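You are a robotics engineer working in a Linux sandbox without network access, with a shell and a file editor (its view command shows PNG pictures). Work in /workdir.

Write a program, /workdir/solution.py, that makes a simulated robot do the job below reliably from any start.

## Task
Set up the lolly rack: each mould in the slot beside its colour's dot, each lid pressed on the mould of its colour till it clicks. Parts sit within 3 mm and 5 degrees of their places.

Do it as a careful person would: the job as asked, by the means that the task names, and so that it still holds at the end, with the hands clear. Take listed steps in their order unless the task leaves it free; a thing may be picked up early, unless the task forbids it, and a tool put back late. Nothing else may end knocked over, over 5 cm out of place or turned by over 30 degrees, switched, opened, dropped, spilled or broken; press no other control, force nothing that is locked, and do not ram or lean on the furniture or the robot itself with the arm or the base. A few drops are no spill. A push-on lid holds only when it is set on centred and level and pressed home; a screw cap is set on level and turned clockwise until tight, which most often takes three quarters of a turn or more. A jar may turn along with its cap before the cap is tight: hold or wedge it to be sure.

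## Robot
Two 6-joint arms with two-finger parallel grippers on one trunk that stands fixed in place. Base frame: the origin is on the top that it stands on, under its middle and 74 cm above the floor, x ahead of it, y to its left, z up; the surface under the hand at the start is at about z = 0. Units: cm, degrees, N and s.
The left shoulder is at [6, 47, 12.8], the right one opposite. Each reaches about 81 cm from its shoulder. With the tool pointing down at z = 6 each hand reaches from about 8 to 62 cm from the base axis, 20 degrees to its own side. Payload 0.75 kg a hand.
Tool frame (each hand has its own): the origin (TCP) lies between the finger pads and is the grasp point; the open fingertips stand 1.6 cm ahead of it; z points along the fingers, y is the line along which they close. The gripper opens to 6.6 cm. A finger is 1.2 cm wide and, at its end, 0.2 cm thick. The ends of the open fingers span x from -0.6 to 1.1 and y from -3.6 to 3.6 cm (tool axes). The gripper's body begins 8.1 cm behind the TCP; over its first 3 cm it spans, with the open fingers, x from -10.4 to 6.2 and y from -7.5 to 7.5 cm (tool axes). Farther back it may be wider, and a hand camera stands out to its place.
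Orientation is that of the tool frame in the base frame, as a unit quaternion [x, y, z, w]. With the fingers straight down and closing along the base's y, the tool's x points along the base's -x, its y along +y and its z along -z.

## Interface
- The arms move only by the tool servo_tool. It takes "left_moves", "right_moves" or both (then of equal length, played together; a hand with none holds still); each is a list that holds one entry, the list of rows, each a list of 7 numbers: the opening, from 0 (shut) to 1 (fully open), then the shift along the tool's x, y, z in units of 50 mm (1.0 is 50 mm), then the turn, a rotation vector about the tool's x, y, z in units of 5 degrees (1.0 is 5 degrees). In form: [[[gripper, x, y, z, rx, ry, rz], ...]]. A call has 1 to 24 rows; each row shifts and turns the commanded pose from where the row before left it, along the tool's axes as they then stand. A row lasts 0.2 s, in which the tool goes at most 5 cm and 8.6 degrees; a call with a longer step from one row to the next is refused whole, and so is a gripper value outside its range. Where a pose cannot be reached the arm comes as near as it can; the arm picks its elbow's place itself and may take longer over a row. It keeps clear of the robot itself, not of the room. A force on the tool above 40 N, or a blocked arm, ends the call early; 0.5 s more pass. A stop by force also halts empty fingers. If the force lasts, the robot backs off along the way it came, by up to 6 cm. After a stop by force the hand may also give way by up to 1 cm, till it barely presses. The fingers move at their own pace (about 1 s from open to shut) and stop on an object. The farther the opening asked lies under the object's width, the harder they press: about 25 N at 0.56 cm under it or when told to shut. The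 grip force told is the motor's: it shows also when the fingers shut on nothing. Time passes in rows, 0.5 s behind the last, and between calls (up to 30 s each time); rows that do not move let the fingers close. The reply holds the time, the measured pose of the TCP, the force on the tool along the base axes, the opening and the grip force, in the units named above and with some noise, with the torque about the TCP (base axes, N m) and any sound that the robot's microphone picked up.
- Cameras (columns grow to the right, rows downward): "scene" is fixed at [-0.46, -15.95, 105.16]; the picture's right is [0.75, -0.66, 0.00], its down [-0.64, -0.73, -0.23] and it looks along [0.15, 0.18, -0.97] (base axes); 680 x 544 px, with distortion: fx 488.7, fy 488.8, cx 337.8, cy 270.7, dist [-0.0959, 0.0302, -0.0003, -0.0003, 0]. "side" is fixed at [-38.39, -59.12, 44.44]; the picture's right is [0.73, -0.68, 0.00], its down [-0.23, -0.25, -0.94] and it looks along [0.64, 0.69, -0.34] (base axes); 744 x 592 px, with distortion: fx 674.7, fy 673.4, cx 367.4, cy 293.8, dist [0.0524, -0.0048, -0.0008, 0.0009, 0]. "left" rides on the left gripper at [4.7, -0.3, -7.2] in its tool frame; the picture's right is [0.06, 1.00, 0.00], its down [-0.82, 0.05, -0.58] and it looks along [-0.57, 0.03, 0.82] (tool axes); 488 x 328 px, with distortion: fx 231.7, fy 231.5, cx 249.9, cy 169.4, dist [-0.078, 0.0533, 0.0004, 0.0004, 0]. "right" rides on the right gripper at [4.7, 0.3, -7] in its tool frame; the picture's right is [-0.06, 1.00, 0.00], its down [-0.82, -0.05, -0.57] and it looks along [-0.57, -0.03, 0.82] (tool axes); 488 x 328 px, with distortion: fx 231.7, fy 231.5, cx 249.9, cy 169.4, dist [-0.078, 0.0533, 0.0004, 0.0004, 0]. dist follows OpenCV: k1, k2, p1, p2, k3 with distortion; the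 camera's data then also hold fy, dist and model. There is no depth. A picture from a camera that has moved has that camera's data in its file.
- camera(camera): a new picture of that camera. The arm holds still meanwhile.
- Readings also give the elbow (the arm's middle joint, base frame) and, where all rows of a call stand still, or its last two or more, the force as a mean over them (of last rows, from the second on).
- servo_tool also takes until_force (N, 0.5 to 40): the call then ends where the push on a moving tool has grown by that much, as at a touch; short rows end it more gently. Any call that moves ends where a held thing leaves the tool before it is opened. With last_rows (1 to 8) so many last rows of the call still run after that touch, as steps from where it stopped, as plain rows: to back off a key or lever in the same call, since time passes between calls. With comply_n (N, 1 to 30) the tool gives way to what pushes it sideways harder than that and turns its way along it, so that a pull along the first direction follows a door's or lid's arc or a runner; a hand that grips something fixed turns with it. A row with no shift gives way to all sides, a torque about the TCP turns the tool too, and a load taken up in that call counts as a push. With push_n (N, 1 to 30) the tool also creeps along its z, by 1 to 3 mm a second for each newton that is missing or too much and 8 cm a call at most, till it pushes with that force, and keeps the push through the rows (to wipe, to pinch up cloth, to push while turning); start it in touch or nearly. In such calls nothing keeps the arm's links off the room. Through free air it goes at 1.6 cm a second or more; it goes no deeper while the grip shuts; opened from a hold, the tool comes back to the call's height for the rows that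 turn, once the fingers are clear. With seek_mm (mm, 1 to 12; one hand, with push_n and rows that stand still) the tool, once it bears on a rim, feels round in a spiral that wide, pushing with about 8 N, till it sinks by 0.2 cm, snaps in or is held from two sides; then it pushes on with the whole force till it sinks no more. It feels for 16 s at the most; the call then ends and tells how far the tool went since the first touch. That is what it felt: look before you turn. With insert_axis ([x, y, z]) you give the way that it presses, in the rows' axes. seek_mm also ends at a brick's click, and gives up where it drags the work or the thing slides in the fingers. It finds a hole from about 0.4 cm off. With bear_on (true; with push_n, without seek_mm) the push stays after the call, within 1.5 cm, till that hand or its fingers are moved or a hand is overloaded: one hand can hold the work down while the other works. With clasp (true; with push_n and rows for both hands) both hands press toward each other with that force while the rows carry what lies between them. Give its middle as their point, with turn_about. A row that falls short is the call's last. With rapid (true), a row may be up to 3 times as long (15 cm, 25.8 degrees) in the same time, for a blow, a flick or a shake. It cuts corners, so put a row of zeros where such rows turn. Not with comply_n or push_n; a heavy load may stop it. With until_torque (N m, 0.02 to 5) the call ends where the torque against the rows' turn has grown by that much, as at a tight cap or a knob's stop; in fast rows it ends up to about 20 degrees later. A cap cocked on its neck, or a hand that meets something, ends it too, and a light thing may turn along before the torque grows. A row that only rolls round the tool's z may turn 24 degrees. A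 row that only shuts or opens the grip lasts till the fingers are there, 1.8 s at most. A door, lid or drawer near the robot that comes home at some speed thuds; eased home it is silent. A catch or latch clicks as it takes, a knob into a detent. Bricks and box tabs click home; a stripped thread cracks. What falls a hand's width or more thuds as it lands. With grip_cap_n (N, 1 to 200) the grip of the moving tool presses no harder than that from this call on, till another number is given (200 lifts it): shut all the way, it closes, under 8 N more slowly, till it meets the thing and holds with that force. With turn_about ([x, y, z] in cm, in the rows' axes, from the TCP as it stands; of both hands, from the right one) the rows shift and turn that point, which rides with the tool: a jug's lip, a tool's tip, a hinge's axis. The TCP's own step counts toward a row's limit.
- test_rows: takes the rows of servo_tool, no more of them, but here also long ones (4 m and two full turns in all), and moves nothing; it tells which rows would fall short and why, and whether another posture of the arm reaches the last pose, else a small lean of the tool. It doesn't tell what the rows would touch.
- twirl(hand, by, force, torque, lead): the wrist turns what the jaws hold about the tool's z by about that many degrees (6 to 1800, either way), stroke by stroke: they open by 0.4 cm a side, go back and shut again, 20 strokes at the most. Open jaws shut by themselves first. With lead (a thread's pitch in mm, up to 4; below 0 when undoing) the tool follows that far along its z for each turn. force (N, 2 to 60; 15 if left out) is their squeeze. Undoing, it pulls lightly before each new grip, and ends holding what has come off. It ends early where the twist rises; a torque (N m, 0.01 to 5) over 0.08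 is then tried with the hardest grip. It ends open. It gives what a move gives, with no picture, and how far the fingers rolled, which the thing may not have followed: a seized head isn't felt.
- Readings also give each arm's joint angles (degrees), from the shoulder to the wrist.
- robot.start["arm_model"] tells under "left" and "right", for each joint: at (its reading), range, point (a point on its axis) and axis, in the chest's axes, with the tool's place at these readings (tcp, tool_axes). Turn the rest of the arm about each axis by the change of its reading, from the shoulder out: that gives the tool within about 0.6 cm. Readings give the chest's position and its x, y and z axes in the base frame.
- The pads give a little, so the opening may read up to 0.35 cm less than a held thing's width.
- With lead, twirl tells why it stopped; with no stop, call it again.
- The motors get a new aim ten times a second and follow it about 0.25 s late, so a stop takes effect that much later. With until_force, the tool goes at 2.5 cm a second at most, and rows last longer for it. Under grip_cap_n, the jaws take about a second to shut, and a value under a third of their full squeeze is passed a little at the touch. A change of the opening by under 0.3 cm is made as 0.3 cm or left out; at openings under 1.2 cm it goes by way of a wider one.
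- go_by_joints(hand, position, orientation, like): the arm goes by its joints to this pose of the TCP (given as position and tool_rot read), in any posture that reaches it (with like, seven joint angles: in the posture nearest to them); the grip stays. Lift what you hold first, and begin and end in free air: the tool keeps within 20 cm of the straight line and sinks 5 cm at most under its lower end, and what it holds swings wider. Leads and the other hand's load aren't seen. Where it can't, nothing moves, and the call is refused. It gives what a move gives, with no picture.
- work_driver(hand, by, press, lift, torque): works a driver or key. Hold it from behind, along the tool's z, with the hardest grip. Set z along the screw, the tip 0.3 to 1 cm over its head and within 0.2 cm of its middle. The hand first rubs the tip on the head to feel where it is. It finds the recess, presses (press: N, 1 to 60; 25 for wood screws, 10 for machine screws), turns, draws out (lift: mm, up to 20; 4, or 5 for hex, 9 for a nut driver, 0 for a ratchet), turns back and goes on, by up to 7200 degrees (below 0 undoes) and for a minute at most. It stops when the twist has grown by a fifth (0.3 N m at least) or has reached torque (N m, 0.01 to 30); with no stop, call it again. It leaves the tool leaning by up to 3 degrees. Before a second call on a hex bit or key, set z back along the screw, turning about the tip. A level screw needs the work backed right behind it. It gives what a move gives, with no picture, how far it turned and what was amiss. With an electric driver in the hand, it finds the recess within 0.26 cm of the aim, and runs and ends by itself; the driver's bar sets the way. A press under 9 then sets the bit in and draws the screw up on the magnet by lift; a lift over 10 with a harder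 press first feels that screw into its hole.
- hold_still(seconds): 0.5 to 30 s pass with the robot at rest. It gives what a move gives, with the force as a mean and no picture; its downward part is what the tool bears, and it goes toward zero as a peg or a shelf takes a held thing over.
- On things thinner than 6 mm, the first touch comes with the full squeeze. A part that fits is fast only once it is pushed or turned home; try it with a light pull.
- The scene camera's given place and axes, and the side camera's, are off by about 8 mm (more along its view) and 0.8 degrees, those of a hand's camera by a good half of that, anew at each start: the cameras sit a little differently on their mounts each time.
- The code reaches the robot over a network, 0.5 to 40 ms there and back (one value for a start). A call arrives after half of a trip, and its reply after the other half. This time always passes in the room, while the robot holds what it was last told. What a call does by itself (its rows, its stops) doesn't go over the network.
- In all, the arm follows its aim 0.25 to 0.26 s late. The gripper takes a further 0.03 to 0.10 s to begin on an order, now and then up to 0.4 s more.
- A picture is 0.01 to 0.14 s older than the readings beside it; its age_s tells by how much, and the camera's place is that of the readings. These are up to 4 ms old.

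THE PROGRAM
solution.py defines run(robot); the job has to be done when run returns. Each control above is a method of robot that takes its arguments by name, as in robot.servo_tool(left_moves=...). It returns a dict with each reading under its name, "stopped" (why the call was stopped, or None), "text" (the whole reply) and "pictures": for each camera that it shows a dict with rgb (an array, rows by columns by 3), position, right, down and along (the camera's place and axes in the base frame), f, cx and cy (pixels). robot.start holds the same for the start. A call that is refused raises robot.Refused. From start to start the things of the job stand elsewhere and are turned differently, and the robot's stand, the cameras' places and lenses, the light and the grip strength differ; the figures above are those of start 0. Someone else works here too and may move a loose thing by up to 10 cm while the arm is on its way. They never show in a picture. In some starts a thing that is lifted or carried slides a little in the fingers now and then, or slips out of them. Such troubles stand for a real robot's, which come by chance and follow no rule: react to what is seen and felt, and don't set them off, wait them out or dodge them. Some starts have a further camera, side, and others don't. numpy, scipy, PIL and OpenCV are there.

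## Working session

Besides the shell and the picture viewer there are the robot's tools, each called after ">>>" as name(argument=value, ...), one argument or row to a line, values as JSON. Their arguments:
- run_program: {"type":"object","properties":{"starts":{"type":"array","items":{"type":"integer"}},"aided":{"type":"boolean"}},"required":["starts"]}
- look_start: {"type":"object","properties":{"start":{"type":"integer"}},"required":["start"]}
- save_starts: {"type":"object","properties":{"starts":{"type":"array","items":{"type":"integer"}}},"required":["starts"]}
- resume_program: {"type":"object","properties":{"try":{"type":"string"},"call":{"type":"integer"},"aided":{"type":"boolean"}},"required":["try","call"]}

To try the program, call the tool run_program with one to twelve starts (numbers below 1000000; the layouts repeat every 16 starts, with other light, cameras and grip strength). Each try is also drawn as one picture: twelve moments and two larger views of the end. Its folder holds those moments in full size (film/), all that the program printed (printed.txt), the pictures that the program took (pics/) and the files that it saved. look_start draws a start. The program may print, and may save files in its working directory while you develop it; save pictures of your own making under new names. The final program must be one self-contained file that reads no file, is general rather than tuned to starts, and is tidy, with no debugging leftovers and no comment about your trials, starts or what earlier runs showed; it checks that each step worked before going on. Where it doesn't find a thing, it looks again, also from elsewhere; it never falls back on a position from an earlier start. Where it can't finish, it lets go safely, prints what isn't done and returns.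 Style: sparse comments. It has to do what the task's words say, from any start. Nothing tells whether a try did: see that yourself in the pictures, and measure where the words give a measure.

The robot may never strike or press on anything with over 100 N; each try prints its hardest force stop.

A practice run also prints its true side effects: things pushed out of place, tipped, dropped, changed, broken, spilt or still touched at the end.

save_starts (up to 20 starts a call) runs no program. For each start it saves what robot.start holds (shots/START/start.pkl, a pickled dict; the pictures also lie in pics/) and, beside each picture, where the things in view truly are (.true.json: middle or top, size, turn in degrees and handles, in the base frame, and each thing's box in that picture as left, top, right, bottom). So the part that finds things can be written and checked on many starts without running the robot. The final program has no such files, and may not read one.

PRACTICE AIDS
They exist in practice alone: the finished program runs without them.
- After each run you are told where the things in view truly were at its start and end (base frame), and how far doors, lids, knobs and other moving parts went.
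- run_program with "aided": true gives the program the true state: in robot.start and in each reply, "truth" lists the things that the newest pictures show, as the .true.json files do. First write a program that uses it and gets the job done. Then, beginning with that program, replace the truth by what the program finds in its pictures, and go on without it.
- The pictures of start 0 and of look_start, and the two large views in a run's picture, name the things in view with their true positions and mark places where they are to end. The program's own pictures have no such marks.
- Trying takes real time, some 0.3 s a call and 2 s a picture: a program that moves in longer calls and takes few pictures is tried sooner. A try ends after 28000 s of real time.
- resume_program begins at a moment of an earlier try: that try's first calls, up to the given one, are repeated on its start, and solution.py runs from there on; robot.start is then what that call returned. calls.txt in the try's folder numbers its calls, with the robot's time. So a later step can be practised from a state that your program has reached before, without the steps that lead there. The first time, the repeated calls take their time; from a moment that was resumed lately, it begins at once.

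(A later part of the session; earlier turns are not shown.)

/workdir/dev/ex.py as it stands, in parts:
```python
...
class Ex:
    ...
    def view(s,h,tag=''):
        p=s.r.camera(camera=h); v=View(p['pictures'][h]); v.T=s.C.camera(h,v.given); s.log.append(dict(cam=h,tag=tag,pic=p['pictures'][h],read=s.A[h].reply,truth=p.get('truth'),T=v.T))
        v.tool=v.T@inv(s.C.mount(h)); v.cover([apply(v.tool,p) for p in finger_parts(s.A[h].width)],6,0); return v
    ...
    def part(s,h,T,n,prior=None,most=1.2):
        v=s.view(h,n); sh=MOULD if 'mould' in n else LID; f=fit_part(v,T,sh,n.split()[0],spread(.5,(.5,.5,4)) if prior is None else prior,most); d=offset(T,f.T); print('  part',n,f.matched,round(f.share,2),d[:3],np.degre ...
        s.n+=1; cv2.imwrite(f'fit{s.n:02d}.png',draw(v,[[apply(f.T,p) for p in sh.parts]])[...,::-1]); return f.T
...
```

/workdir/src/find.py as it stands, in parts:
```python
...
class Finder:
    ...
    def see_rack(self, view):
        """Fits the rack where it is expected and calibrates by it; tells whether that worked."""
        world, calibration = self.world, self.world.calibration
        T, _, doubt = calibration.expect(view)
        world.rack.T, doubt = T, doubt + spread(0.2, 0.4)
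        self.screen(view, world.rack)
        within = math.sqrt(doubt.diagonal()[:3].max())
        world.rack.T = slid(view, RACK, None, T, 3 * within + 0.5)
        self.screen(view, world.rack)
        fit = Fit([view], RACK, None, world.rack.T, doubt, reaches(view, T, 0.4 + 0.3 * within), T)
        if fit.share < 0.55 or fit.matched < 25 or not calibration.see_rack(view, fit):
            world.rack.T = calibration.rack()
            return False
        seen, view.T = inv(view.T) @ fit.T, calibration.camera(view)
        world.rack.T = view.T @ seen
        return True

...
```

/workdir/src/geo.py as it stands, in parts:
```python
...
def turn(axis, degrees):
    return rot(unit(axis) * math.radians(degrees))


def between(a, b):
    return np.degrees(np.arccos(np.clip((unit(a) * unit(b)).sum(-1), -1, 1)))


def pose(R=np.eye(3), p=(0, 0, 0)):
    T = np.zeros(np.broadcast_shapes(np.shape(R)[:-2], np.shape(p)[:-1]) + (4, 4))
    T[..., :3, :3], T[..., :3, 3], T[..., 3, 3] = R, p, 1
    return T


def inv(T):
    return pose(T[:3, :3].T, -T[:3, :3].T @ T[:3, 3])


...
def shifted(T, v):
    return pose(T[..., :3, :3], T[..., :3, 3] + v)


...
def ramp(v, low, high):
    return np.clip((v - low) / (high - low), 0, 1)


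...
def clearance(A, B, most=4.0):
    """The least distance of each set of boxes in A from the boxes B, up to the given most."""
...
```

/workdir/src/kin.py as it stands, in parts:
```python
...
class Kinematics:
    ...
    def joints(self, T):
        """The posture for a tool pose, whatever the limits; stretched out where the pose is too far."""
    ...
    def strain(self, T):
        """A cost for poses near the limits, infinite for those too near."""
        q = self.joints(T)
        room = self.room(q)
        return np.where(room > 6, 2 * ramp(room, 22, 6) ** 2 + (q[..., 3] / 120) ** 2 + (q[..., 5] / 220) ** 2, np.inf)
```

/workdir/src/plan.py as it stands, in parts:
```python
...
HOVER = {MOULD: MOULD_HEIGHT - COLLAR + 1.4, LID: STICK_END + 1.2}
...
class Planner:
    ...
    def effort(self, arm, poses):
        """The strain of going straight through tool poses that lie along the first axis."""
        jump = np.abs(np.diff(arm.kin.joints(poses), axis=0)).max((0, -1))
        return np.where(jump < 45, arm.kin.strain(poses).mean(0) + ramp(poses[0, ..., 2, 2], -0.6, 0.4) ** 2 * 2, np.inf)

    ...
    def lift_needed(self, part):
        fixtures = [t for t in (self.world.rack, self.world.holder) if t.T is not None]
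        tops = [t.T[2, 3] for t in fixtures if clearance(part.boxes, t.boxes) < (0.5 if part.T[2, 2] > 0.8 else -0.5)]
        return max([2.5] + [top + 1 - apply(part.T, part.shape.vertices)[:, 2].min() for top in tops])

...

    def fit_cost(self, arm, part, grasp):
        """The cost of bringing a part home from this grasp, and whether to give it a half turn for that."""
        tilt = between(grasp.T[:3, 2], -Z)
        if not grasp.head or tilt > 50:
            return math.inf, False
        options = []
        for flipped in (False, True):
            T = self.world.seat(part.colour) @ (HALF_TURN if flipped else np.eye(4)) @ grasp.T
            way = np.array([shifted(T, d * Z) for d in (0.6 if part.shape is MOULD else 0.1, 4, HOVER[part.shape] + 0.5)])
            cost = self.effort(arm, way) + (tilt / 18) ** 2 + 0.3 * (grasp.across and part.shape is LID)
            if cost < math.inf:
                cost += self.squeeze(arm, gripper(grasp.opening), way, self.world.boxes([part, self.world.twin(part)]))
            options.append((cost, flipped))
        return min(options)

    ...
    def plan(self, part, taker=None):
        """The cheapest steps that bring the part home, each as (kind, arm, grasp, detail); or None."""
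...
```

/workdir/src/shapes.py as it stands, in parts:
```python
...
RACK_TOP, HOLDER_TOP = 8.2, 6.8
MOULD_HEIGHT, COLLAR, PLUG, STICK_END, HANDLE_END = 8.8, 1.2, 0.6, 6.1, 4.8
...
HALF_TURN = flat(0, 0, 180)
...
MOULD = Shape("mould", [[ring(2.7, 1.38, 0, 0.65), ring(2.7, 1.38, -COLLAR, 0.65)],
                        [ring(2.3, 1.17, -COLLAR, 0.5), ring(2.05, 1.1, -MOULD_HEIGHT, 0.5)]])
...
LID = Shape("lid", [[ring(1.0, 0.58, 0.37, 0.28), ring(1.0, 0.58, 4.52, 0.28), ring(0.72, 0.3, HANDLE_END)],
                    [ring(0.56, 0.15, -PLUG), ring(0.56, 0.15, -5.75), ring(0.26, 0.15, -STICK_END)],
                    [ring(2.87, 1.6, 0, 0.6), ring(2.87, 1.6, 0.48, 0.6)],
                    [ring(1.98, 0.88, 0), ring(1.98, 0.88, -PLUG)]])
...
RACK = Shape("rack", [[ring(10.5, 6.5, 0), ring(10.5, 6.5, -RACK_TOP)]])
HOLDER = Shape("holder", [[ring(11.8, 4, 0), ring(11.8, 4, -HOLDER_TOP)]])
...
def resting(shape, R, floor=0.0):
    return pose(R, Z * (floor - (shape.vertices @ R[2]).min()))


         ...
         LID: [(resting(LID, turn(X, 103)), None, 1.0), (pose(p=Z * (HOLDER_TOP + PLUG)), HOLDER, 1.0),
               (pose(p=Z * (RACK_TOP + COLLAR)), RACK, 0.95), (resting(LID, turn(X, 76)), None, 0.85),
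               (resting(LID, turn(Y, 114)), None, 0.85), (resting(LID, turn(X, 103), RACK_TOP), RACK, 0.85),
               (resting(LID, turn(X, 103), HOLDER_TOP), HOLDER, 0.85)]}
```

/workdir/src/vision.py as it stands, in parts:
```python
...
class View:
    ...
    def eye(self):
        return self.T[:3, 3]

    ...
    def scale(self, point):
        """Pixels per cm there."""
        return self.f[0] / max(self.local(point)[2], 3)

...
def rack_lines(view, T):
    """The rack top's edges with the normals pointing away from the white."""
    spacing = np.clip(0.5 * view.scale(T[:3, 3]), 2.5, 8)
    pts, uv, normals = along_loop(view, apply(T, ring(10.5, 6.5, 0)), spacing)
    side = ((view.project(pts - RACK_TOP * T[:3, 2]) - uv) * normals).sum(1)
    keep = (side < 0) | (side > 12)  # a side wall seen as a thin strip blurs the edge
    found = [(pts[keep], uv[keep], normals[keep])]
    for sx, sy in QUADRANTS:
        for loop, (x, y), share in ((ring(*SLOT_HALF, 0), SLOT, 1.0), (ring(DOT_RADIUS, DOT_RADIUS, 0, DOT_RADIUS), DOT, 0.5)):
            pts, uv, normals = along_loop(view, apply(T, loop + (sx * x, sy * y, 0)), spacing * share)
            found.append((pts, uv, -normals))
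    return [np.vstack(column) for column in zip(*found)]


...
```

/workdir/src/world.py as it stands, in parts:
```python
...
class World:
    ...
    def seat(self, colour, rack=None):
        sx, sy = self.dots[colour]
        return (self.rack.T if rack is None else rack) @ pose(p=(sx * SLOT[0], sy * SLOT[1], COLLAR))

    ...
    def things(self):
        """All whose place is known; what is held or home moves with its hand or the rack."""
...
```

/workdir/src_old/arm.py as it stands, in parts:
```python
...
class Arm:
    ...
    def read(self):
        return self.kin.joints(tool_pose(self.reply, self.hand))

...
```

View /workdir/dev/a.png

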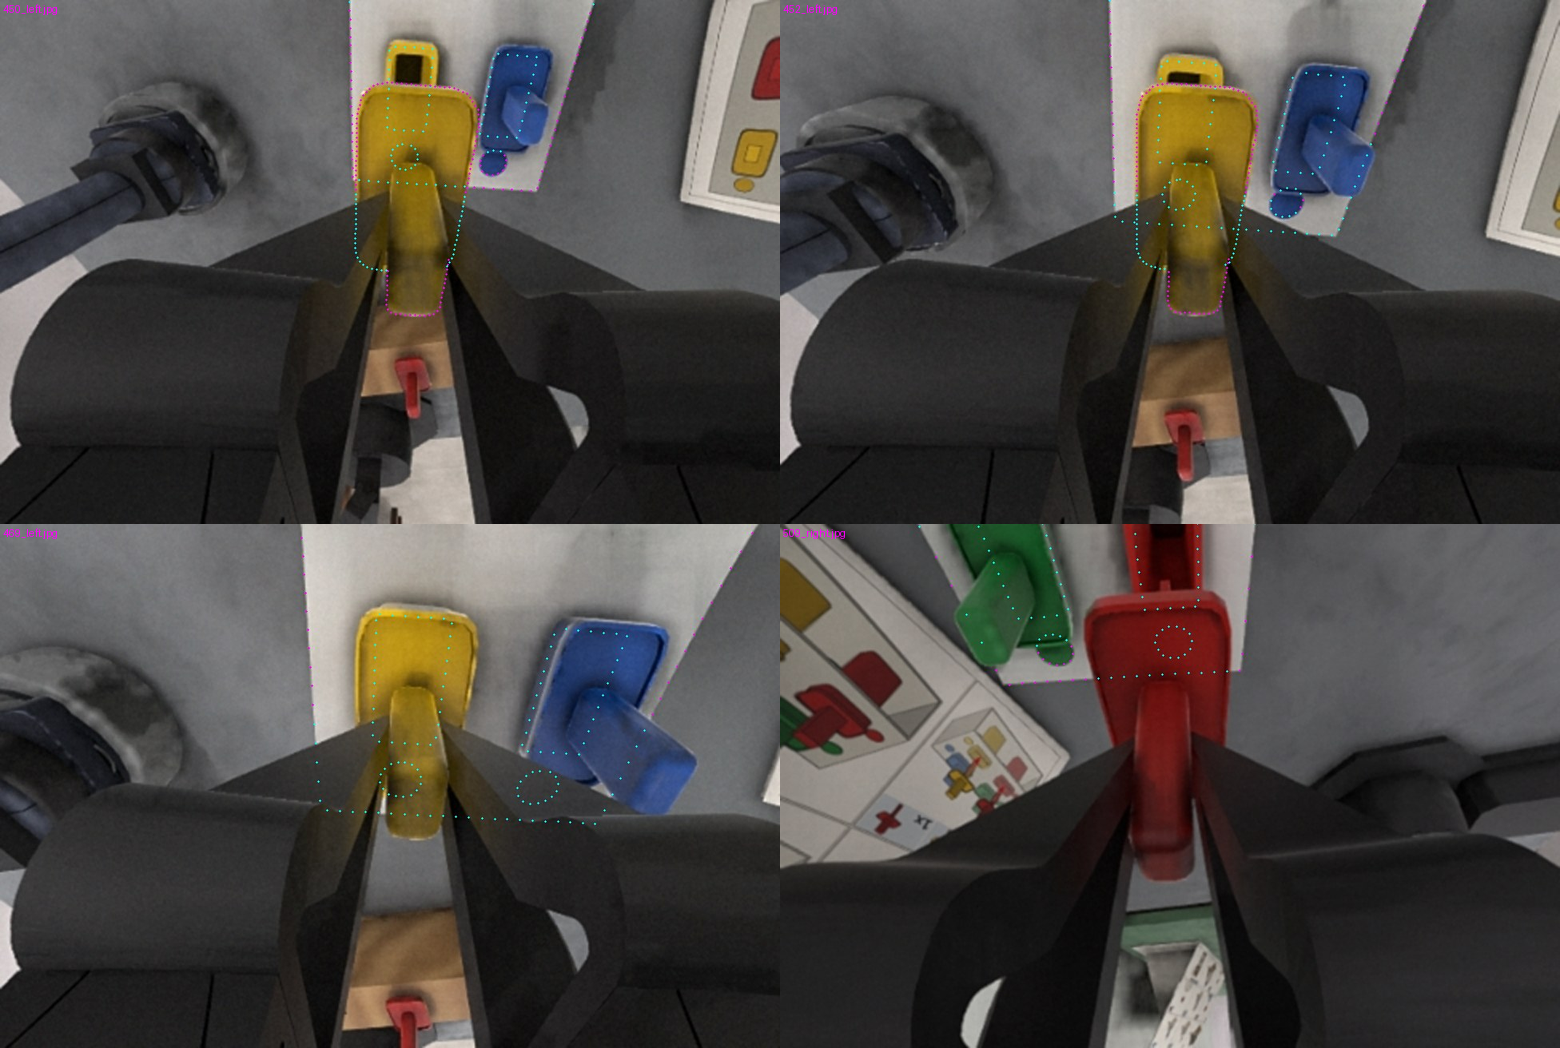

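```bash
cd /workdir; awk -F'[][ ]' '$2>=347 && $2<=386' runs/014_start0/printed.txt | cut -c1-220;  awk -F'[][ ]' '$2>=459 && $2<=535' runs/014_start0/printed.txt | cut -c1-220; ls runs/014_start0/ov | awk -F_ '$1>=347 && $1<=386' | tr '\n' ' '
```

```text
[347 538s]    shut 1.10
[350 541s]    held green lid q 0.94 w 1.10 change [ 0.01 -0.02  0.04  0.45  0.59  0.46] vs Hy7 [ 0.03 -0.03 -0.03 -0.12  1.11  0.15] true [27.0, -15.4, 20.7] yaw 149.0 tilt 58
[351 544s] plan green lid fit
[353 548s]    rack left True share 1.00 n 55 moved [-0.01 -0.03  0.01 -0.06 -0.05 -0.15]
[353 548s]    held green lid q 0.87 w 1.10 change [-0.05  0.01 -0.01 -0.13 -1.72 -0.38] vs Hy7 [-0.02 -0.02 -0.04 -0.25 -0.6  -0.23] true [29.3, -2.2, 18.3] yaw 112.0 tilt 1
[355 550s]    rack left True share 1.00 n 45 moved [-0.02 -0.01  0.02 -0.09 -0.07 -0.08]
[355 550s]    held green lid q 0.91 w 1.10 change [-0.05 -0.   -0.04  0.14 -1.35  0.27] vs Hy7 [-0.07 -0.02 -0.08 -0.11 -1.95  0.03] true [29.1, -2.1, 15.8] yaw 111.0 tilt 1
[356 552s]    down z 17.8 F [-2.8  2.7  0.1] off [-0.    0.1  -0.03  0.14  0.12  0.14]
[357 553s]    down z 16.9 F [-1.   3.9 -1. ] off [-0.04 -0.01 -0.2   0.11 -0.14  0.12]
[358 556s]    down z 13.7 F [ 0.4 -0.1  0.6] off [-0.07 -0.11 -0.59  0.3   0.14  0.  ]
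[359 556s]    rack left False share 1.00 n 15 moved [ 0.03 -0.   -0.   -0.05 -0.02 -0.04]
[362 563s]    rack scene True share 0.96 n 226 moved [-0.02 -0.    0.05  0.02 -0.05  0.01]
[362 563s] survey gl:24,52/5 yl:19,-29/99 rl:38,-33/1 
[362 563s] plan green lid fit
[364 569s]    rack left True share 1.00 n 48 moved [ 0.02 -0.01  0.02 -0.06 -0.08 -0.1 ]
[364 569s]    held green lid q 0.92 w 1.09 change [ 0.08 -0.03  1.07  0.61 -2.5   0.27] vs Hy0 [ 0.33 -0.04  0.97  0.48  2.54  0.31] true [29.3, -2.0, 15.6] yaw 111.0 tilt 2
[371 579s]    settle 7 calls [ 0.1   0.15 -0.22] -> [-0.02  0.09 -0.79 -2.79 -0.57 -0.24]
[372 579s]    rack left True share 1.00 n 47 moved [-0.   -0.02  0.01 -0.11 -0.06 -0.03]
[372 579s]    held green lid q 0.92 w 1.09 change [-0.    0.    0.04 -0.13  0.35 -0.02] vs Hy0 [ 0.33 -0.04  1.01  0.36  2.89  0.29] true [29.3, -2.1, 15.0] yaw 111.0 tilt 2
[374 581s]    rack left True share 1.00 n 49 moved [ 0.03 -0.03  0.01 -0.09 -0.12 -0.08]
[374 581s]    held green lid q 0.90 w 1.09 change [ 0.   -0.    0.01 -0.06  0.19 -0.02] vs Hy0 [ 0.33 -0.04  1.02  0.3   3.09  0.27] true [29.2, -2.1, 16.2] yaw 112.0 tilt 0
[375 581s]    rack left True share 1.00 n 49 moved [ 0.02 -0.02  0.   -0.09 -0.12 -0.06]
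[375 581s]    held green lid q 0.91 w 1.09 change [-0.02  0.   -0.01  0.05 -0.38 -0.01] vs Hy0 [ 0.31 -0.04  1.01  0.35  2.7   0.26] true [29.3, -2.1, 16.2] yaw 112.0 tilt 0
[376 581s]    rack left True share 1.00 n 49 moved [ 0.02 -0.02  0.   -0.08 -0.12 -0.06]
[376 581s]    held green lid q 0.89 w 1.09 change [ 0.   -0.    0.   -0.02  0.2   0.04] vs Hy0 [ 0.32 -0.04  1.01  0.32  2.9   0.3 ] true [29.3, -2.1, 16.2] yaw 112.0 tilt 0
[377 581s]    rack left True share 1.00 n 49 moved [ 0.02 -0.01 -0.   -0.09 -0.11 -0.03]
[377 581s]    held green lid q 0.90 w 1.09 change [ 0.   -0.   -0.01  0.14 -0.23 -0.05] vs Hy0 [ 0.32 -0.04  0.99  0.47  2.67  0.26] true [29.3, -2.1, 16.2] yaw 112.0 tilt 0
[379 587s]    rack scene True share 0.97 n 227 moved [-0.04  0.02  0.05  0.03 -0.06  0.07]
[379 587s] survey gl:24,52/2 yl:19,-29/99 rl:38,-33/1 
[379 587s] plan green lid hand over R Ty90 > hand over L Hy7 > fit
[380 590s]    STOPPED stopped in row 10 (left hand): the held thing left the tool; the commanded pose is now the measured one
[380 590s]     heard: thud
[385 597s]    rack scene True share 0.97 n 228 moved [-0.02 -0.01  0.05  0.05 -0.08 -0.01]
[385 597s] survey gl:39,16/104 yl:19,-29/99 rl:38,-33/1 
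[385 597s] plan yellow lid pick R Tx-120 > hand over L Hy0 > fit
[459 702s]    shut 1.09
[461 705s]    held red lid q 0.92 w 1.09 change [-0.02 -0.12  0.08 -0.11 -0.77 -0.67] vs Hy14 [-0.09  0.02  0.05 -0.01  0.05  0.16] true [37.7, -32.5, 16.5] yaw -79.0 tilt 0
[461 705s] plan red lid fit
[463 708s]    rack right True share 1.00 n 37 moved [ 0.01  0.01 -0.03  0.08  0.02  0.  ]
[463 708s]    held red lid q 0.84 w 1.09 change [ 0.01 -0.   -0.02  0.09 -0.21  0.03] vs Hy14 [-0.08  0.02  0.03  0.08 -0.16  0.19] true [34.8, 0.3, 19.6] yaw -68.0 tilt 0
[465 712s]    settle 1 calls [-0.26  0.07  0.22] -> [-0.19  0.1   0.29  0.45  0.03 -0.24]
[466 712s]    rack right True share 0.96 n 51 moved [ 0.1  -0.36 -0.02  0.14  0.04 -0.06]
[466 712s]    held red lid q 0.82 w 1.09 change [-0.02 -0.   -0.03 -0.2  -0.11 -0.42] vs Hy14 [-0.1   0.01 -0.   -0.12 -0.28 -0.22] true [34.8, 0.1, 16.2] yaw -68.0 tilt 0
[467 714s]    settle 1 calls [-0.12  0.43  0.3 ] -> [-0.12 -0.01  0.7  -0.22  0.23 -0.02]
[468 714s]    rack right True share 1.00 n 47 moved [-0.02  0.    0.03  0.27  0.11 -0.14]
[468 714s]    held red lid q 0.83 w 1.09 change [ 0.   -0.    0.    0.09  0.12  0.27] vs Hy14 [-0.1   0.01 -0.   -0.03 -0.16  0.05] true [34.9, -0.4, 16.6] yaw -69.0 tilt 0
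[470 717s]    settle 1 calls [-0.14  0.21  0.37] -> [ 0.03 -0.03  0.37 -0.06  0.24 -0.24]
[471 717s]    rack right True share 0.98 n 46 moved [-0.01  0.   -0.01  0.19  0.07 -0.11]
[471 717s]    held red lid q 0.84 w 1.09 change [-0.   -0.    0.    0.11  0.09  0.06] vs Hy14 [-0.1   0.01 -0.    0.08 -0.07  0.11] true [35.0, -0.3, 16.3] yaw -69.0 tilt 0
[472 717s]    rack right True share 0.94 n 44 moved [-0.    0.01  0.    0.27  0.11 -0.12]
[472 717s]    held red lid q 0.84 w 1.09 change [ 0.    0.01  0.01 -0.23  0.18 -0.21] vs Hy14 [-0.1   0.02  0.01 -0.15  0.11 -0.11] true [35.0, -0.3, 16.3] yaw -69.0 tilt 0
[473 717s]    rack right True share 0.98 n 45 moved [-0.   -0.    0.    0.1   0.04 -0.07]
[473 717s]    held red lid q 0.84 w 1.09 change [ 0.    0.   -0.   -0.   -0.03 -0.01] vs Hy14 [-0.1   0.02  0.01 -0.15  0.09 -0.12] true [35.0, -0.3, 16.3] yaw -69.0 tilt 0
[477 725s]    rack scene True share 0.98 n 212 moved [-0.04  0.09  0.05  0.03 -0.04 -0.03]
[477 725s] survey gl:39,16/104 rl:24,-52/14 
[477 725s] plan red lid fit
[479 730s]    rack right True share 1.00 n 37 moved [-0.02 -0.   -0.01  0.09  0.04  0.09]
[479 730s]    held red lid q 0.88 w 1.09 change [ 0.19 -0.02  0.31  0.48  0.16  0.17] vs Hy14 [ 0.09 -0.    0.32  0.33  0.24  0.05] true [34.9, 0.2, 19.0] yaw -68.0 tilt 1
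[481 733s]    rack right True share 1.00 n 46 moved [-0.01 -0.   -0.01  0.11  0.04 -0.03]
[481 733s]    held red lid q 0.84 w 1.09 change [ 0.06  0.    0.65 -0.2  -2.98 -0.2 ] vs Hy14 [ 0.15  0.    0.97  0.12 -2.73 -0.14] true [34.8, 0.1, 15.2] yaw -68.0 tilt 3
[483 734s]    rack right True share 0.98 n 47 moved [-0.01  0.    0.    0.13  0.05 -0.03]
[483 734s]    held red lid q 0.84 w 1.09 change [ 0.    0.    0.   -0.01  0.22  0.05] vs Hy14 [ 0.15  0.    0.97  0.11 -2.51 -0.09] true [34.9, -0.1, 16.5] yaw -69.0 tilt 0
[484 734s]    rack right True share 0.98 n 47 moved [-0.01  0.   -0.    0.1   0.04 -0.02]
[484 734s]    held red lid q 0.84 w 1.09 change [-0.   -0.   -0.   -0.04 -0.05  0.01] vs Hy14 [ 0.15  0.    0.97  0.07 -2.56 -0.08] true [34.9, -0.1, 16.5] yaw -69.0 tilt 0
[486 737s]    settle 1 calls [-0.14  0.17  0.75] -> [0.03 0.11 0.35 0.25 0.25 0.01]
[487 737s]    rack right True share 1.00 n 47 moved [ 0.01  0.02 -0.    0.12  0.05 -0.03]
[487 737s]    held red lid q 0.85 w 1.09 change [ 0.01  0.   -0.01  0.06  0.03 -0.07] vs Hy14 [ 0.16  0.    0.95  0.13 -2.53 -0.16] true [35.0, -0.1, 16.2] yaw -68.0 tilt 0
[488 737s]    rack right True share 1.00 n 47 moved [ 0.01  0.01 -0.01  0.09  0.03 -0.01]
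[488 737s]    held red lid q 0.85 w 1.09 change [ 0.01  0.    0.   -0.1   0.2  -0.01] vs Hy14 [ 0.17  0.    0.96  0.03 -2.33 -0.16] true [35.0, 0.0, 16.2] yaw -68.0 tilt 0
[490 743s]    rack scene True share 0.97 n 220 moved [-0.01 -0.    0.05  0.04 -0.07 -0.05]
[490 743s] survey gl:39,16/104 rl:24,-52/11 
[490 743s] plan red lid fit
[492 748s]    rack right True share 1.00 n 33 moved [-0.02 -0.01 -0.02  0.06  0.02  0.1 ]
[492 748s]    held red lid q 0.84 w 1.09 change [-0.01 -0.   -0.02 -0.07 -0.29 -0.19] vs Hy14 [ 0.16  0.    0.94 -0.04 -2.62 -0.35] true [35.2, 0.2, 16.2] yaw -68.0 tilt 0
[494 751s]    settle 1 calls [0.11 0.31 0.02] -> [ 0.01  0.09 -0.02 -0.11 -0.03 -0.05]
[495 751s]    rack right True share 1.00 n 47 moved [-0.01  0.08 -0.03  0.12 -0.01 -0.01]
[495 751s]    held red lid q 0.83 w 1.09 change [-0.02  0.    0.02  0.11 -0.14  0.18] vs Hy14 [ 0.14  0.01  0.96  0.07 -2.76 -0.17] true [35.0, -0.1, 15.8] yaw -69.0 tilt 0
[496 753s]    down z 18.8 F [5.1 7.7 3. ] off [ 0.02  0.12 -0.35 -0.12  0.19  0.06]
[497 754s]    down z 17.9 F [ 1.3  0.8 -1. ] off [-0.08  0.06  0.12  0.34  0.02  0.18]
[498 757s]    down z 14.7 F [3.1 5.2 1. ] off [-0.07  0.16  0.16  0.21 -0.17  0.22]
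[499 757s]    rack right True share 0.98 n 63 moved [-0.08  0.12 -0.01  0.06 -0.01  0.07]
[499 757s]    held red lid q 0.81 w 1.09 change [ 0.31 -0.01 -0.03 -0.02  5.13 -0.42] vs Hy14 [ 0.45 -0.    0.93  0.04  2.36 -0.59] true [34.9, 0.1, 10.2] yaw -68.0 tilt 0
[506 766s]    settle 7 calls [ 0.33 -0.25  0.29] -> [ 0.14  0.29  0.19 -1.22  0.54  0.29]
[507 766s]    rack right True share 0.80 n 47 moved [-0.04  0.07 -0.03  0.03  0.35 -0.02]
[507 766s]    held red lid q 0.76 w 1.09 change [-0.35  0.01  0.08 -0.13 -4.43  0.08] vs Hy14 [ 0.1   0.01  1.01 -0.07 -2.07 -0.51] true [34.9, 0.6, 10.1] yaw -69.0 tilt 4
[514 777s]    settle 7 calls [0.13 0.62 0.24] -> [ 0.1   0.18  0.11  0.41 -0.1   0.01]
[515 777s]    rack right True share 0.85 n 63 moved [-0.05  0.04 -0.01  0.02  0.13  0.03]
[515 777s]    held red lid q 0.80 w 1.09 change [ 0.02 -0.01  0.03  0.1  -0.06  0.22] vs Hy14 [ 0.12  0.    1.04  0.03 -2.13 -0.3 ] true [35.0, 0.1, 10.0] yaw -69.0 tilt 1
[522 786s]    settle 7 calls [0.26 0.15 0.04] -> [-0.08  0.17  0.19  0.11  0.05  0.16]
[523 786s]    rack right True share 1.00 n 62 moved [-0.02  0.03 -0.02  0.09 -0.05  0.  ]
[523 786s]    held red lid q 0.79 w 1.09 change [-0.03 -0.   -0.01 -0.06 -0.48 -0.11] vs Hy14 [ 0.1   0.    1.03 -0.03 -2.61 -0.4 ] true [34.8, 0.1, 10.1] yaw -69.0 tilt 0
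[524 788s]    down z 13.8 F [ 0.3 -0.2 -1.4] off [-0.03  0.17  0.19  0.24 -0.1   0.24]
[525 789s]    lean 5 F [1.21 1.98 0.57] off [-0.07  0.15  0.09  0.31 -0.01  0.24] h 0.49
[526 790s]    lean 9 F [1.9  2.76 1.52] off [-0.13  0.03  0.01 -0.04  0.09  0.33] h 0.41
[527 792s]    lean 13 F [-0.99 -0.95  0.23] off [-0.19 -0.08 -0.21 -0.57  0.32  0.37] h 0.19
[528 793s]    lean 17 F [ 2.98  4.15 11.35] off [-0.17 -0.05 -0.09 -0.39  0.21  0.19] h 0.10
[529 794s]    lean 21 F [ 1.59  2.   12.43] off [-0.19 -0.05 -0.   -0.14  0.17  0.17] h 0.10
[530 796s]    lean 25 F [ 0.12 -0.12 12.19] off [-0.21 -0.05  0.   -0.23  0.23  0.18] h 0.10
[531 797s]     heard: snap
[531 797s]    lean 29 F [ 2.3   2.08 14.85] off [-0.21 -0.05 -0.06 -0.3   0.14  0.18] h 0.04
[532 798s]    lean 0 F [3.06 3.05 0.43] off [ 0.01 -0.01  0.02  0.   -0.    0.  ] h 0.06
[535 802s]    rack right True share 0.84 n 57 moved [ 0.04 -0.04  0.01  0.09  0.11 -0.07]
[535 802s]    see red lid q 0.90 [-0.04 -0.08  0.03  0.61 -0.21  0.43] true [34.7, -0.1, 8.9] yaw -69.0 tilt 0
350_left.jpg 353_left.jpg 355_left.jpg 359_left.jpg 362_scene.jpg 364_left.jpg 372_left.jpg 374_left.jpg 375_left.jpg 376_left.jpg 377_left.jpg 379_scene.jpg 385_scene.jpg 
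```

```bash
cd /workdir; python3 - <<'E'
def sub(f,a,b):
    s=open(f).read(); assert s.count(a)==1,(f,a,s.count(a)); open(f,'w').write(s.replace(a,b))
sub('src/kin.py','''        """A cost for poses near the limits, infinite for those too near."""
        q = self.joints(T)
        room = self.room(q)
        return np.where(room > 6, 2 * ramp(room, 22, 6) ** 2 + (q[..., 3] / 120) ** 2 + (q[..., 5] / 220) ** 2, np.inf)''',
'''        """A cost for poses near the limits or the end of the reach, infinite for those too near."""
        q = self.joints(T)
        room = self.room(q)
        cost = 2 * ramp(room, 22, 6) ** 2 + 3 * ramp(q[..., 2], 48, 16) ** 2 + (q[..., 3] / 120) ** 2 + (q[..., 5] / 220) ** 2
        return np.where(room > 6, cost, np.inf)''')
sub('src/shapes.py','''(pose(p=Z * (RACK_TOP + COLLAR)), RACK, 0.95), (resting(LID, turn(X, 76)), None, 0.85),
               (resting(LID, turn(Y, 114)), None, 0.85), (resting(LID, turn(X, 103), RACK_TOP), RACK, 0.85),
               (resting(LID, turn(X, 103), HOLDER_TOP), HOLDER, 0.85)]}''',
'''(pose(p=Z * (RACK_TOP + COLLAR)), RACK, 0.95), (resting(LID, turn(X, 103), RACK_TOP), RACK, 0.85),
               (resting(LID, turn(X, 103), HOLDER_TOP), HOLDER, 0.85)]
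         + [(resting(LID, R), None, 0.85) for R in (turn(X, 76.5), turn(Y, 114), turn(Y, 67.5))]}''')
sub('src/vision.py','spacing = np.clip(0.5 * view.scale(T[:3, 3]), 2.5, 8)','spacing = np.clip(0.5 * view.scale(T[:3, 3]), 2.5, 6)')
sub('src/find.py','fit.matched < 25 or not calibration','fit.matched < (12 if within < 0.7 else 30) or not calibration')
sub('src/plan.py','''    def fit_cost(self, arm, part, grasp):
        """The cost of bringing a part home from this grasp, and whether to give it a half turn for that."""
        tilt = between(grasp.T[:3, 2], -Z)
        if not grasp.head or tilt > 50:
            return math.inf, False
        options = []
        for flipped in (False, True):
            T = self.world.seat(part.colour) @ (HALF_TURN if flipped else np.eye(4)) @ grasp.T
            way = np.array([shifted(T, d * Z) for d in (0.6 if part.shape is MOULD else 0.1, 4, HOVER[part.shape] + 0.5)])
            cost = self.effort(arm, way) + (tilt / 18) ** 2 + 0.3 * (grasp.across and part.shape is LID)''',
'''    def fit_cost(self, arm, part, grasp):
        """The cost of bringing a part home from this grasp, and whether to give it a half turn for that."""
        tool = inv(arm.grip) if part.arm is arm and arm.grasp is grasp else grasp.T
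        tilt = between(tool[:3, 2], -Z)
        if not grasp.head or tilt > 52:
            return math.inf, False
        options = []
        for flipped in (False, True):
            T = self.world.seat(part.colour) @ (HALF_TURN if flipped else np.eye(4)) @ tool
            way = np.array([shifted(T, d * Z) for d in (0.6 if part.shape is MOULD else 0.1, HOVER[part.shape] - 1, HOVER[part.shape])])
            cost = self.effort(arm, way) + (tilt / 22) ** 2 + grasp.across * (0.3 if part.shape is LID else 1.3)''')
sub('src/plan.py','''return max([2.5] + [top + 1 - apply''','''return max([2.5] + [top + 1 + COLLAR * (top > 8 and part.shape is LID) - apply''')
E
cat dev/pl1.py; time python3 dev/pl1.py
```

```text
from dv import *
def show(steps):
    if steps is None: return 'NONE'
    return ' > '.join('%s %s %s%s%d%s'%(k,a.hand[0].upper(),'H' if g.head else 'T','x' if g.across else 'y',g.pitch,' roll%d'%d if k=='pick' and d else '') if k!='fit' else 'fit' for k,a,g,d in steps)
for s in map(int,sys.argv[1:]):
    W=true_world(s); P=Planner(W); print('---',s,[n for n,t in named(W).items() if t.T is None])
    todo=list(W.parts); tries=0
    while todo and tries<14:
        p=todo.pop(0); tries+=1
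        if p.T is None: p.home=True; continue
        t=time.time(); st=P.plan(p); print('  ',str(p).ljust(13),p.middle[:2].round(),show(st),'%.1fs'%(time.time()-t))
        if st: p.home=True
        else: todo.append(p)
real	0m0.714s
user	0m0.698s
sys	0m0.087s
```

```bash
cd /workdir; python3 - <<'E'
def sub(f,a,b):
    s=open(f).read(); assert s.count(a)==1,(f,a,s.count(a)); open(f,'w').write(s.replace(a,b))
sub('src/plan.py','''        fixtures = [t for t in (self.world.rack, self.world.holder) if t.T is not None]
        tops = [t.T[2, 3] for t in fixtures if clearance(part.boxes, t.boxes) < (0.5 if part.T[2, 2] > 0.8 else -0.5)]
        return max([2.5] + [top + 1 + COLLAR * (top > 8 and part.shape is LID) - apply''','''        sockets = [t for t in self.world.things() if t.shape in (RACK, HOLDER) or (t.shape is MOULD and t.home)]
        tops = [t.T[2, 3] for t in sockets if clearance(part.boxes, t.boxes) < (0.5 if part.T[2, 2] > 0.8 else -0.5)]
        return max([2.5] + [top + 1 - apply''')
E
cat dev/truth.py | head -30; (python3 dev/pl1.py 0 1 2 3 4 5 6 7 > /tmp/p1.txt &  python3 dev/pl1.py 8 9 10 11 12 13 14 15 > /tmp/p2.txt; wait); cat /tmp/p1.txt /tmp/p2.txt
```

```text
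import json,glob,pickle
def truth(s):
    T={}
    for f in glob.glob(f'/workdir/shots/{s}/pics/*.true.json'):
        for t in json.load(open(f))['things']: T[t['name']]=t
    return T
def start(s): return pickle.load(open(f'/workdir/shots/{s}/start.pkl','rb'))
if __name__=='__main__':
  for s in range(16):
    T=truth(s); st=start(s)
    print('---',s,list(st['pictures']), st['left_position'], st['right_position'], st['chest position'], st['arm_model']['left']['point'][1], st['pictures']['scene']['position'])
    for n in sorted(T, key=lambda n:n.split()[-1]):
        t=T[n]; print('  ',n,t['centre'],t['size'],t['yaw'],t['tilt'],t['foot_top_z'],{k:v for k,v in t.items() if k not in('name','centre','size','yaw','tilt','foot_top_z','box')})
--- 0 []
   blue mould    [21. 36.] pick L Hy0 > fit 3.8s
   green mould   [25. 26.] pick L Hy7 > fit 0.3s
   yellow mould  [35. 25.] pick L Hy0 > fit 0.3s
   red mould     [35. 36.] pick L Hy7 > fit 0.2s
   blue lid      [ 31. -23.] pick R Tx-90 > hand over L Hy0 > fit 3.2s
   green lid     [ 42. -21.] pick R Tx90 > hand over L Hy14 > fit 0.3s
   yellow lid    [ 19. -29.] pick R Tx-120 > hand over L Hy-7 > fit 0.4s
   red lid       [ 37. -33.] pick R Hx14 > fit 0.2s
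--- 1 []
   blue mould    [20. 39.] pick L Hy-7 > fit 3.5s
   green mould   [16. 20.] pick L Hy0 > fit 0.3s
   yellow mould  [36. 24.] pick L Hx-21 > fit 0.4s
   red mould     [21. 27.] pick L Hy-14 > fit 0.3s
   blue lid      [ 35. -25.] pick R Tx-120 > hand over L Hy14 > fit 2.9s
   green lid     [ 49. -38.] pick R Tx-105 roll-13 > hand over L Hy0 > fit 0.5s
   yellow lid    [ 24. -38.] pick R Tx105 > hand over L Hx28 > fit 0.3s
   red lid       [ 42. -31.] pick R Hy0 > fit 0.2s
--- 2 []
   blue mould    [29. 23.] pick L Hy0 > fit 3.6s
   green mould   [9. 8.] pick L Hy0 > fit 0.3s
   yellow mould  [39. 25.] pick L Hy0 > fit 0.2s
   red mould     [32. 43.] pick L Hy0 > fit 0.3s
   blue lid      [ 23. -48.] pick R Tx90 > hand over L Hy0 > fit 2.8s
   green lid     [ 47. -31.] pick R Tx90 > hand over L Hy0 > fit 0.2s
   yellow lid    [ 27. -16.] pick R Tx-90 > hand over L Hx7 > fit 0.3s
   red lid       [ 35. -43.] pick R Tx-120 > hand over L Hy-14 > fit 0.3s
--- 3 []
   blue mould    [20. 34.] pick L Hy0 > fit 3.1s
   green mould   [22. 25.] pick L Hy0 > fit 0.2s
   yellow mould  [31. 24.] pick L Hy0 > fit 0.2s
   red mould     [28. 36.] pick L Hy0 > fit 0.2s
   blue lid      [ 10. -26.] pick R Hy7 > fit 2.4s
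   green lid     [ 30. -20.] pick R Tx90 > hand over L Hy7 > fit 0.3s
   yellow lid    [ 19. -12.] pick R Tx90 > hand over L Hy7 > fit 0.3s
   red lid       [ 16. -26.] pick R Hy21 > fit 0.2s
--- 4 []
   blue mould    [25. 49.] pick L Hx7 > fit 2.9s
   green mould   [19. 25.] pick L Hy0 > fit 0.2s
   yellow mould  [43. 24.] pick L Hy0 > fit 0.3s
   red mould     [35. 34.] pick L Hy0 > fit 0.2s
   blue lid      [ 27. -18.] pick R Tx-120 > hand over L Hx14 > fit 2.7s
   green lid     [ 41. -28.] pick R Tx90 roll13 > hand over L Hx7 > fit 0.3s
   yellow lid    [ 14. -30.] pick R Tx-120 > hand over L Hy-7 > fit 0.5s
   red lid       [ 36. -21.] pick R Hx-90 > hand over L Ty105 > hand over R Hy-28 > fit 0.4s
--- 5 []
   blue mould    [26. 43.] pick L Hy0 > fit 3.6s
   green mould   [ 8. 10.] pick R Hy7 > fit 0.3s
   yellow mould  [36. 14.] pick L Hy0 > fit 0.3s
   red mould     [29. 32.] pick L Hy14 > set down R Hy0 > fit 0.2s
   blue lid      [ 25. -45.] pick R Tx-90 > hand over L Hy7 > fit 3.0s
   green lid     [ 45. -40.] pick R Tx90 > hand over L Hy28 > fit 0.2s
   yellow lid    [ 18. -23.] pick R Tx120 > hand over L Hy7 > fit 0.3s
   red lid       [ 32. -23.] pick R Tx-105 > hand over L Hy28 > fit 0.2s
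--- 6 []
   blue mould    [33. 16.] pick L Hy-7 > fit 3.7s
   green mould   [23. 10.] pick L Hy0 > fit 0.3s
   yellow mould  [46. 11.] pick L Hy7 > set down R Hy7 > fit 0.4s
   red mould     [35. 40.] pick L Hx14 > fit 0.3s
   blue lid      [ 25. -20.] pick R Tx90 roll13 > hand over L Hx14 > fit 2.9s
   green lid     [ 40. -34.] NONE 0.3s
   yellow lid    [ 14. -20.] pick R Tx75 > hand over L Hx21 > fit 0.3s
   red lid       [ 30. -36.] pick R Tx-120 > hand over L Hx21 > fit 0.3s
   green lid     [ 40. -34.] pick R Hx-90 > hand over L Ty-90 > hand over R Hy-7 > fit 0.3s
--- 7 []
   blue mould    [20. 34.] pick L Hy0 > fit 3.5s
   green mould   [30. 26.] pick L Hy0 > fit 0.3s
   yellow mould  [36. 34.] pick L Hy0 > fit 0.3s
   red mould     [42. 28.] pick L Hy0 > fit 0.3s
   blue lid      [ 31. -19.] NONE 2.9s
   green lid     [46. -7.] pick R Tx90 > hand over L Hy7 > fit 0.3s
   yellow lid    [ 23. -19.] pick R Tx90 > hand over L Hy7 > fit 0.3s
   red lid       [ 43. -16.] pick R Tx75 roll13 > hand over L Hx7 > fit 0.3s
   blue lid      [ 31. -19.] pick R Tx105 roll-13 > hand over L Hy7 > fit 0.4s
--- 8 ['leaflet']
   blue mould    [37. 17.] NONE 4.2s
   green mould   [15.  9.] pick R Hx7 > fit 0.3s
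   yellow mould  [26.  9.] pick R Hy-14 > fit 0.3s
   red mould     [35. 28.] pick L Hy0 > set down R Hy7 > fit 0.4s
   blue lid      [ 33. -39.] pick R Hy0 > fit 2.8s
   green lid     [ 55. -43.] pick R Tx-120 > hand over L Hx-36 > fit 0.2s
   yellow lid    [ 27. -46.] pick R Hy0 > fit 0.2s
   red lid       [ 39. -29.] pick R Tx105 > hand over L Hx28 > fit 0.3s
   blue mould    [37. 17.] pick L Hy0 > set down R Hy0 > fit 0.4s
--- 9 []
   blue mould    [32. 54.] pick L Hy0 > fit 3.4s
   green mould   [16. 31.] pick L Hy0 > fit 0.2s
   yellow mould  [27. 34.] pick L Hy0 > fit 0.2s
   red mould     [52. 38.] pick L Hy0 > fit 0.2s
   blue lid      [ 19. -20.] pick R Tx75 roll13 > hand over L Hx7 > fit 2.8s
   green lid     [ 39. -25.] pick R Hy0 > hand over L Tx-75 > set down R Tx90 > hand over L Hy0 > fit 0.7s
   yellow lid    [ 25. -36.] pick R Tx-120 > hand over L Hy7 > fit 0.3s
   red lid       [24. -8.] pick R Tx90 > hand over L Hy0 > fit 0.3s
--- 10 []
   blue mould    [20. 31.] pick L Hy0 > fit 3.6s
   green mould   [29. 20.] pick L Hy0 > fit 0.3s
   yellow mould  [37. 22.] pick L Hy7 > fit 0.3s
   red mould     [28. 32.] pick L Hy0 > fit 0.3s
   blue lid      [ 32. -22.] pick R Hx14 > fit 2.9s
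   green lid     [ 40. -37.] pick R Hx90 > hand over L Ty90 > hand over R Hx14 > fit 0.3s
   yellow lid    [ 17. -30.] pick R Tx-120 > hand over L Hy14 > fit 0.3s
   red lid       [ 39. -24.] pick R Hx7 > fit 0.3s
--- 11 []
   blue mould    [24. 32.] pick L Hy0 > fit 2.8s
   green mould   [31. 20.] pick L Hy0 > fit 0.2s
   yellow mould  [48. 25.] pick L Hy14 > fit 0.2s
   red mould     [41. 46.] pick L Hy0 > fit 0.2s
   blue lid      [ 31. -33.] pick R Hx21 > fit 2.3s
   green lid     [ 49. -28.] pick R Hx105 > hand over L Ty120 > hand over R Hx14 > fit 0.2s
   yellow lid    [ 25. -17.] pick R Tx-105 > hand over L Hy-14 > fit 0.3s
   red lid       [ 34. -19.] pick R Tx90 > hand over L Hy7 > fit 0.2s
--- 12 []
   blue mould    [20. 36.] pick L Hy-21 > fit 2.9s
   green mould   [30. 22.] pick L Hx-7 > set down R Hy7 > fit 0.6s
   yellow mould  [22.  8.] pick R Hy14 > fit 0.3s
   red mould     [50. 22.] pick L Hy0 > set down R Hy0 > fit 0.2s
   blue lid      [ 31. -46.] pick R Tx90 roll13 > hand over L Hy21 > fit 2.8s
   green lid     [ 49. -41.] pick R Hx90 > hand over L Ty90 > hand over R Hy0 > fit 0.3s
   yellow lid    [ 17. -31.] pick R Tx90 > hand over L Hy21 > fit 0.3s
   red lid       [ 39. -33.] pick R Hy0 > fit 0.2s
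--- 13 []
   blue mould    [25. 34.] pick L Hy0 > fit 3.6s
   green mould   [16. 17.] pick L Hy7 > fit 0.3s
   yellow mould  [24. 26.] pick L Hy0 > fit 0.3s
   red mould     [37. 40.] pick L Hy14 > fit 0.3s
   blue lid      [ 26. -35.] pick R Tx75 roll13 > hand over L Hx7 > fit 3.0s
   green lid     [ 46. -23.] pick R Hx105 > hand over L Ty120 > hand over R Hy7 > fit 0.3s
   yellow lid    [ 12. -28.] pick R Tx90 > hand over L Hy7 > fit 0.3s
   red lid       [ 35. -36.] pick R Tx-105 roll-13 > hand over L Hy-14 > fit 0.3s
--- 14 []
   blue mould    [17. 35.] pick L Hx0 > set down R Hy0 > fit 3.7s
   green mould   [15. 19.] pick L Hx0 > set down R Hy0 > fit 0.3s
   yellow mould  [42.  6.] pick L Hx7 > set down R Hy0 > fit 0.3s
   red mould     [43. 24.] pick L Hx0 > set down R Hy0 > fit 0.3s
   blue lid      [ 29. -49.] pick R Hy0 > fit 2.8s
   green lid     [ 47. -38.] pick R Hx90 > hand over L Ty90 > hand over R Hy-7 > fit 0.4s
   yellow lid    [ 19. -30.] pick R Tx105 > hand over L Hx28 > fit 0.3s
   red lid       [ 37. -37.] pick R Tx105 > hand over L Hx36 > fit 0.3s
--- 15 []
   blue mould    [14. 32.] pick L Hy-21 > fit 3.7s
   green mould   [14. 12.] pick L Hy7 > fit 0.3s
   yellow mould  [35.  8.] pick R Hx28 > set down R Hy0 > fit 0.4s
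   red mould     [36. 29.] pick L Hy14 > fit 0.3s
   blue lid      [ 30. -43.] pick R Hy0 > fit 2.9s
   green lid     [ 47. -37.] pick R Tx90 > hand over L Hy7 > fit 0.3s
   yellow lid    [ 20. -35.] pick R Hx105 > hand over L Ty-120 > hand over R Hy-7 > fit 0.3s
   red lid       [ 37. -34.] pick R Tx90 > hand over L Hy14 > fit 0.3s
```

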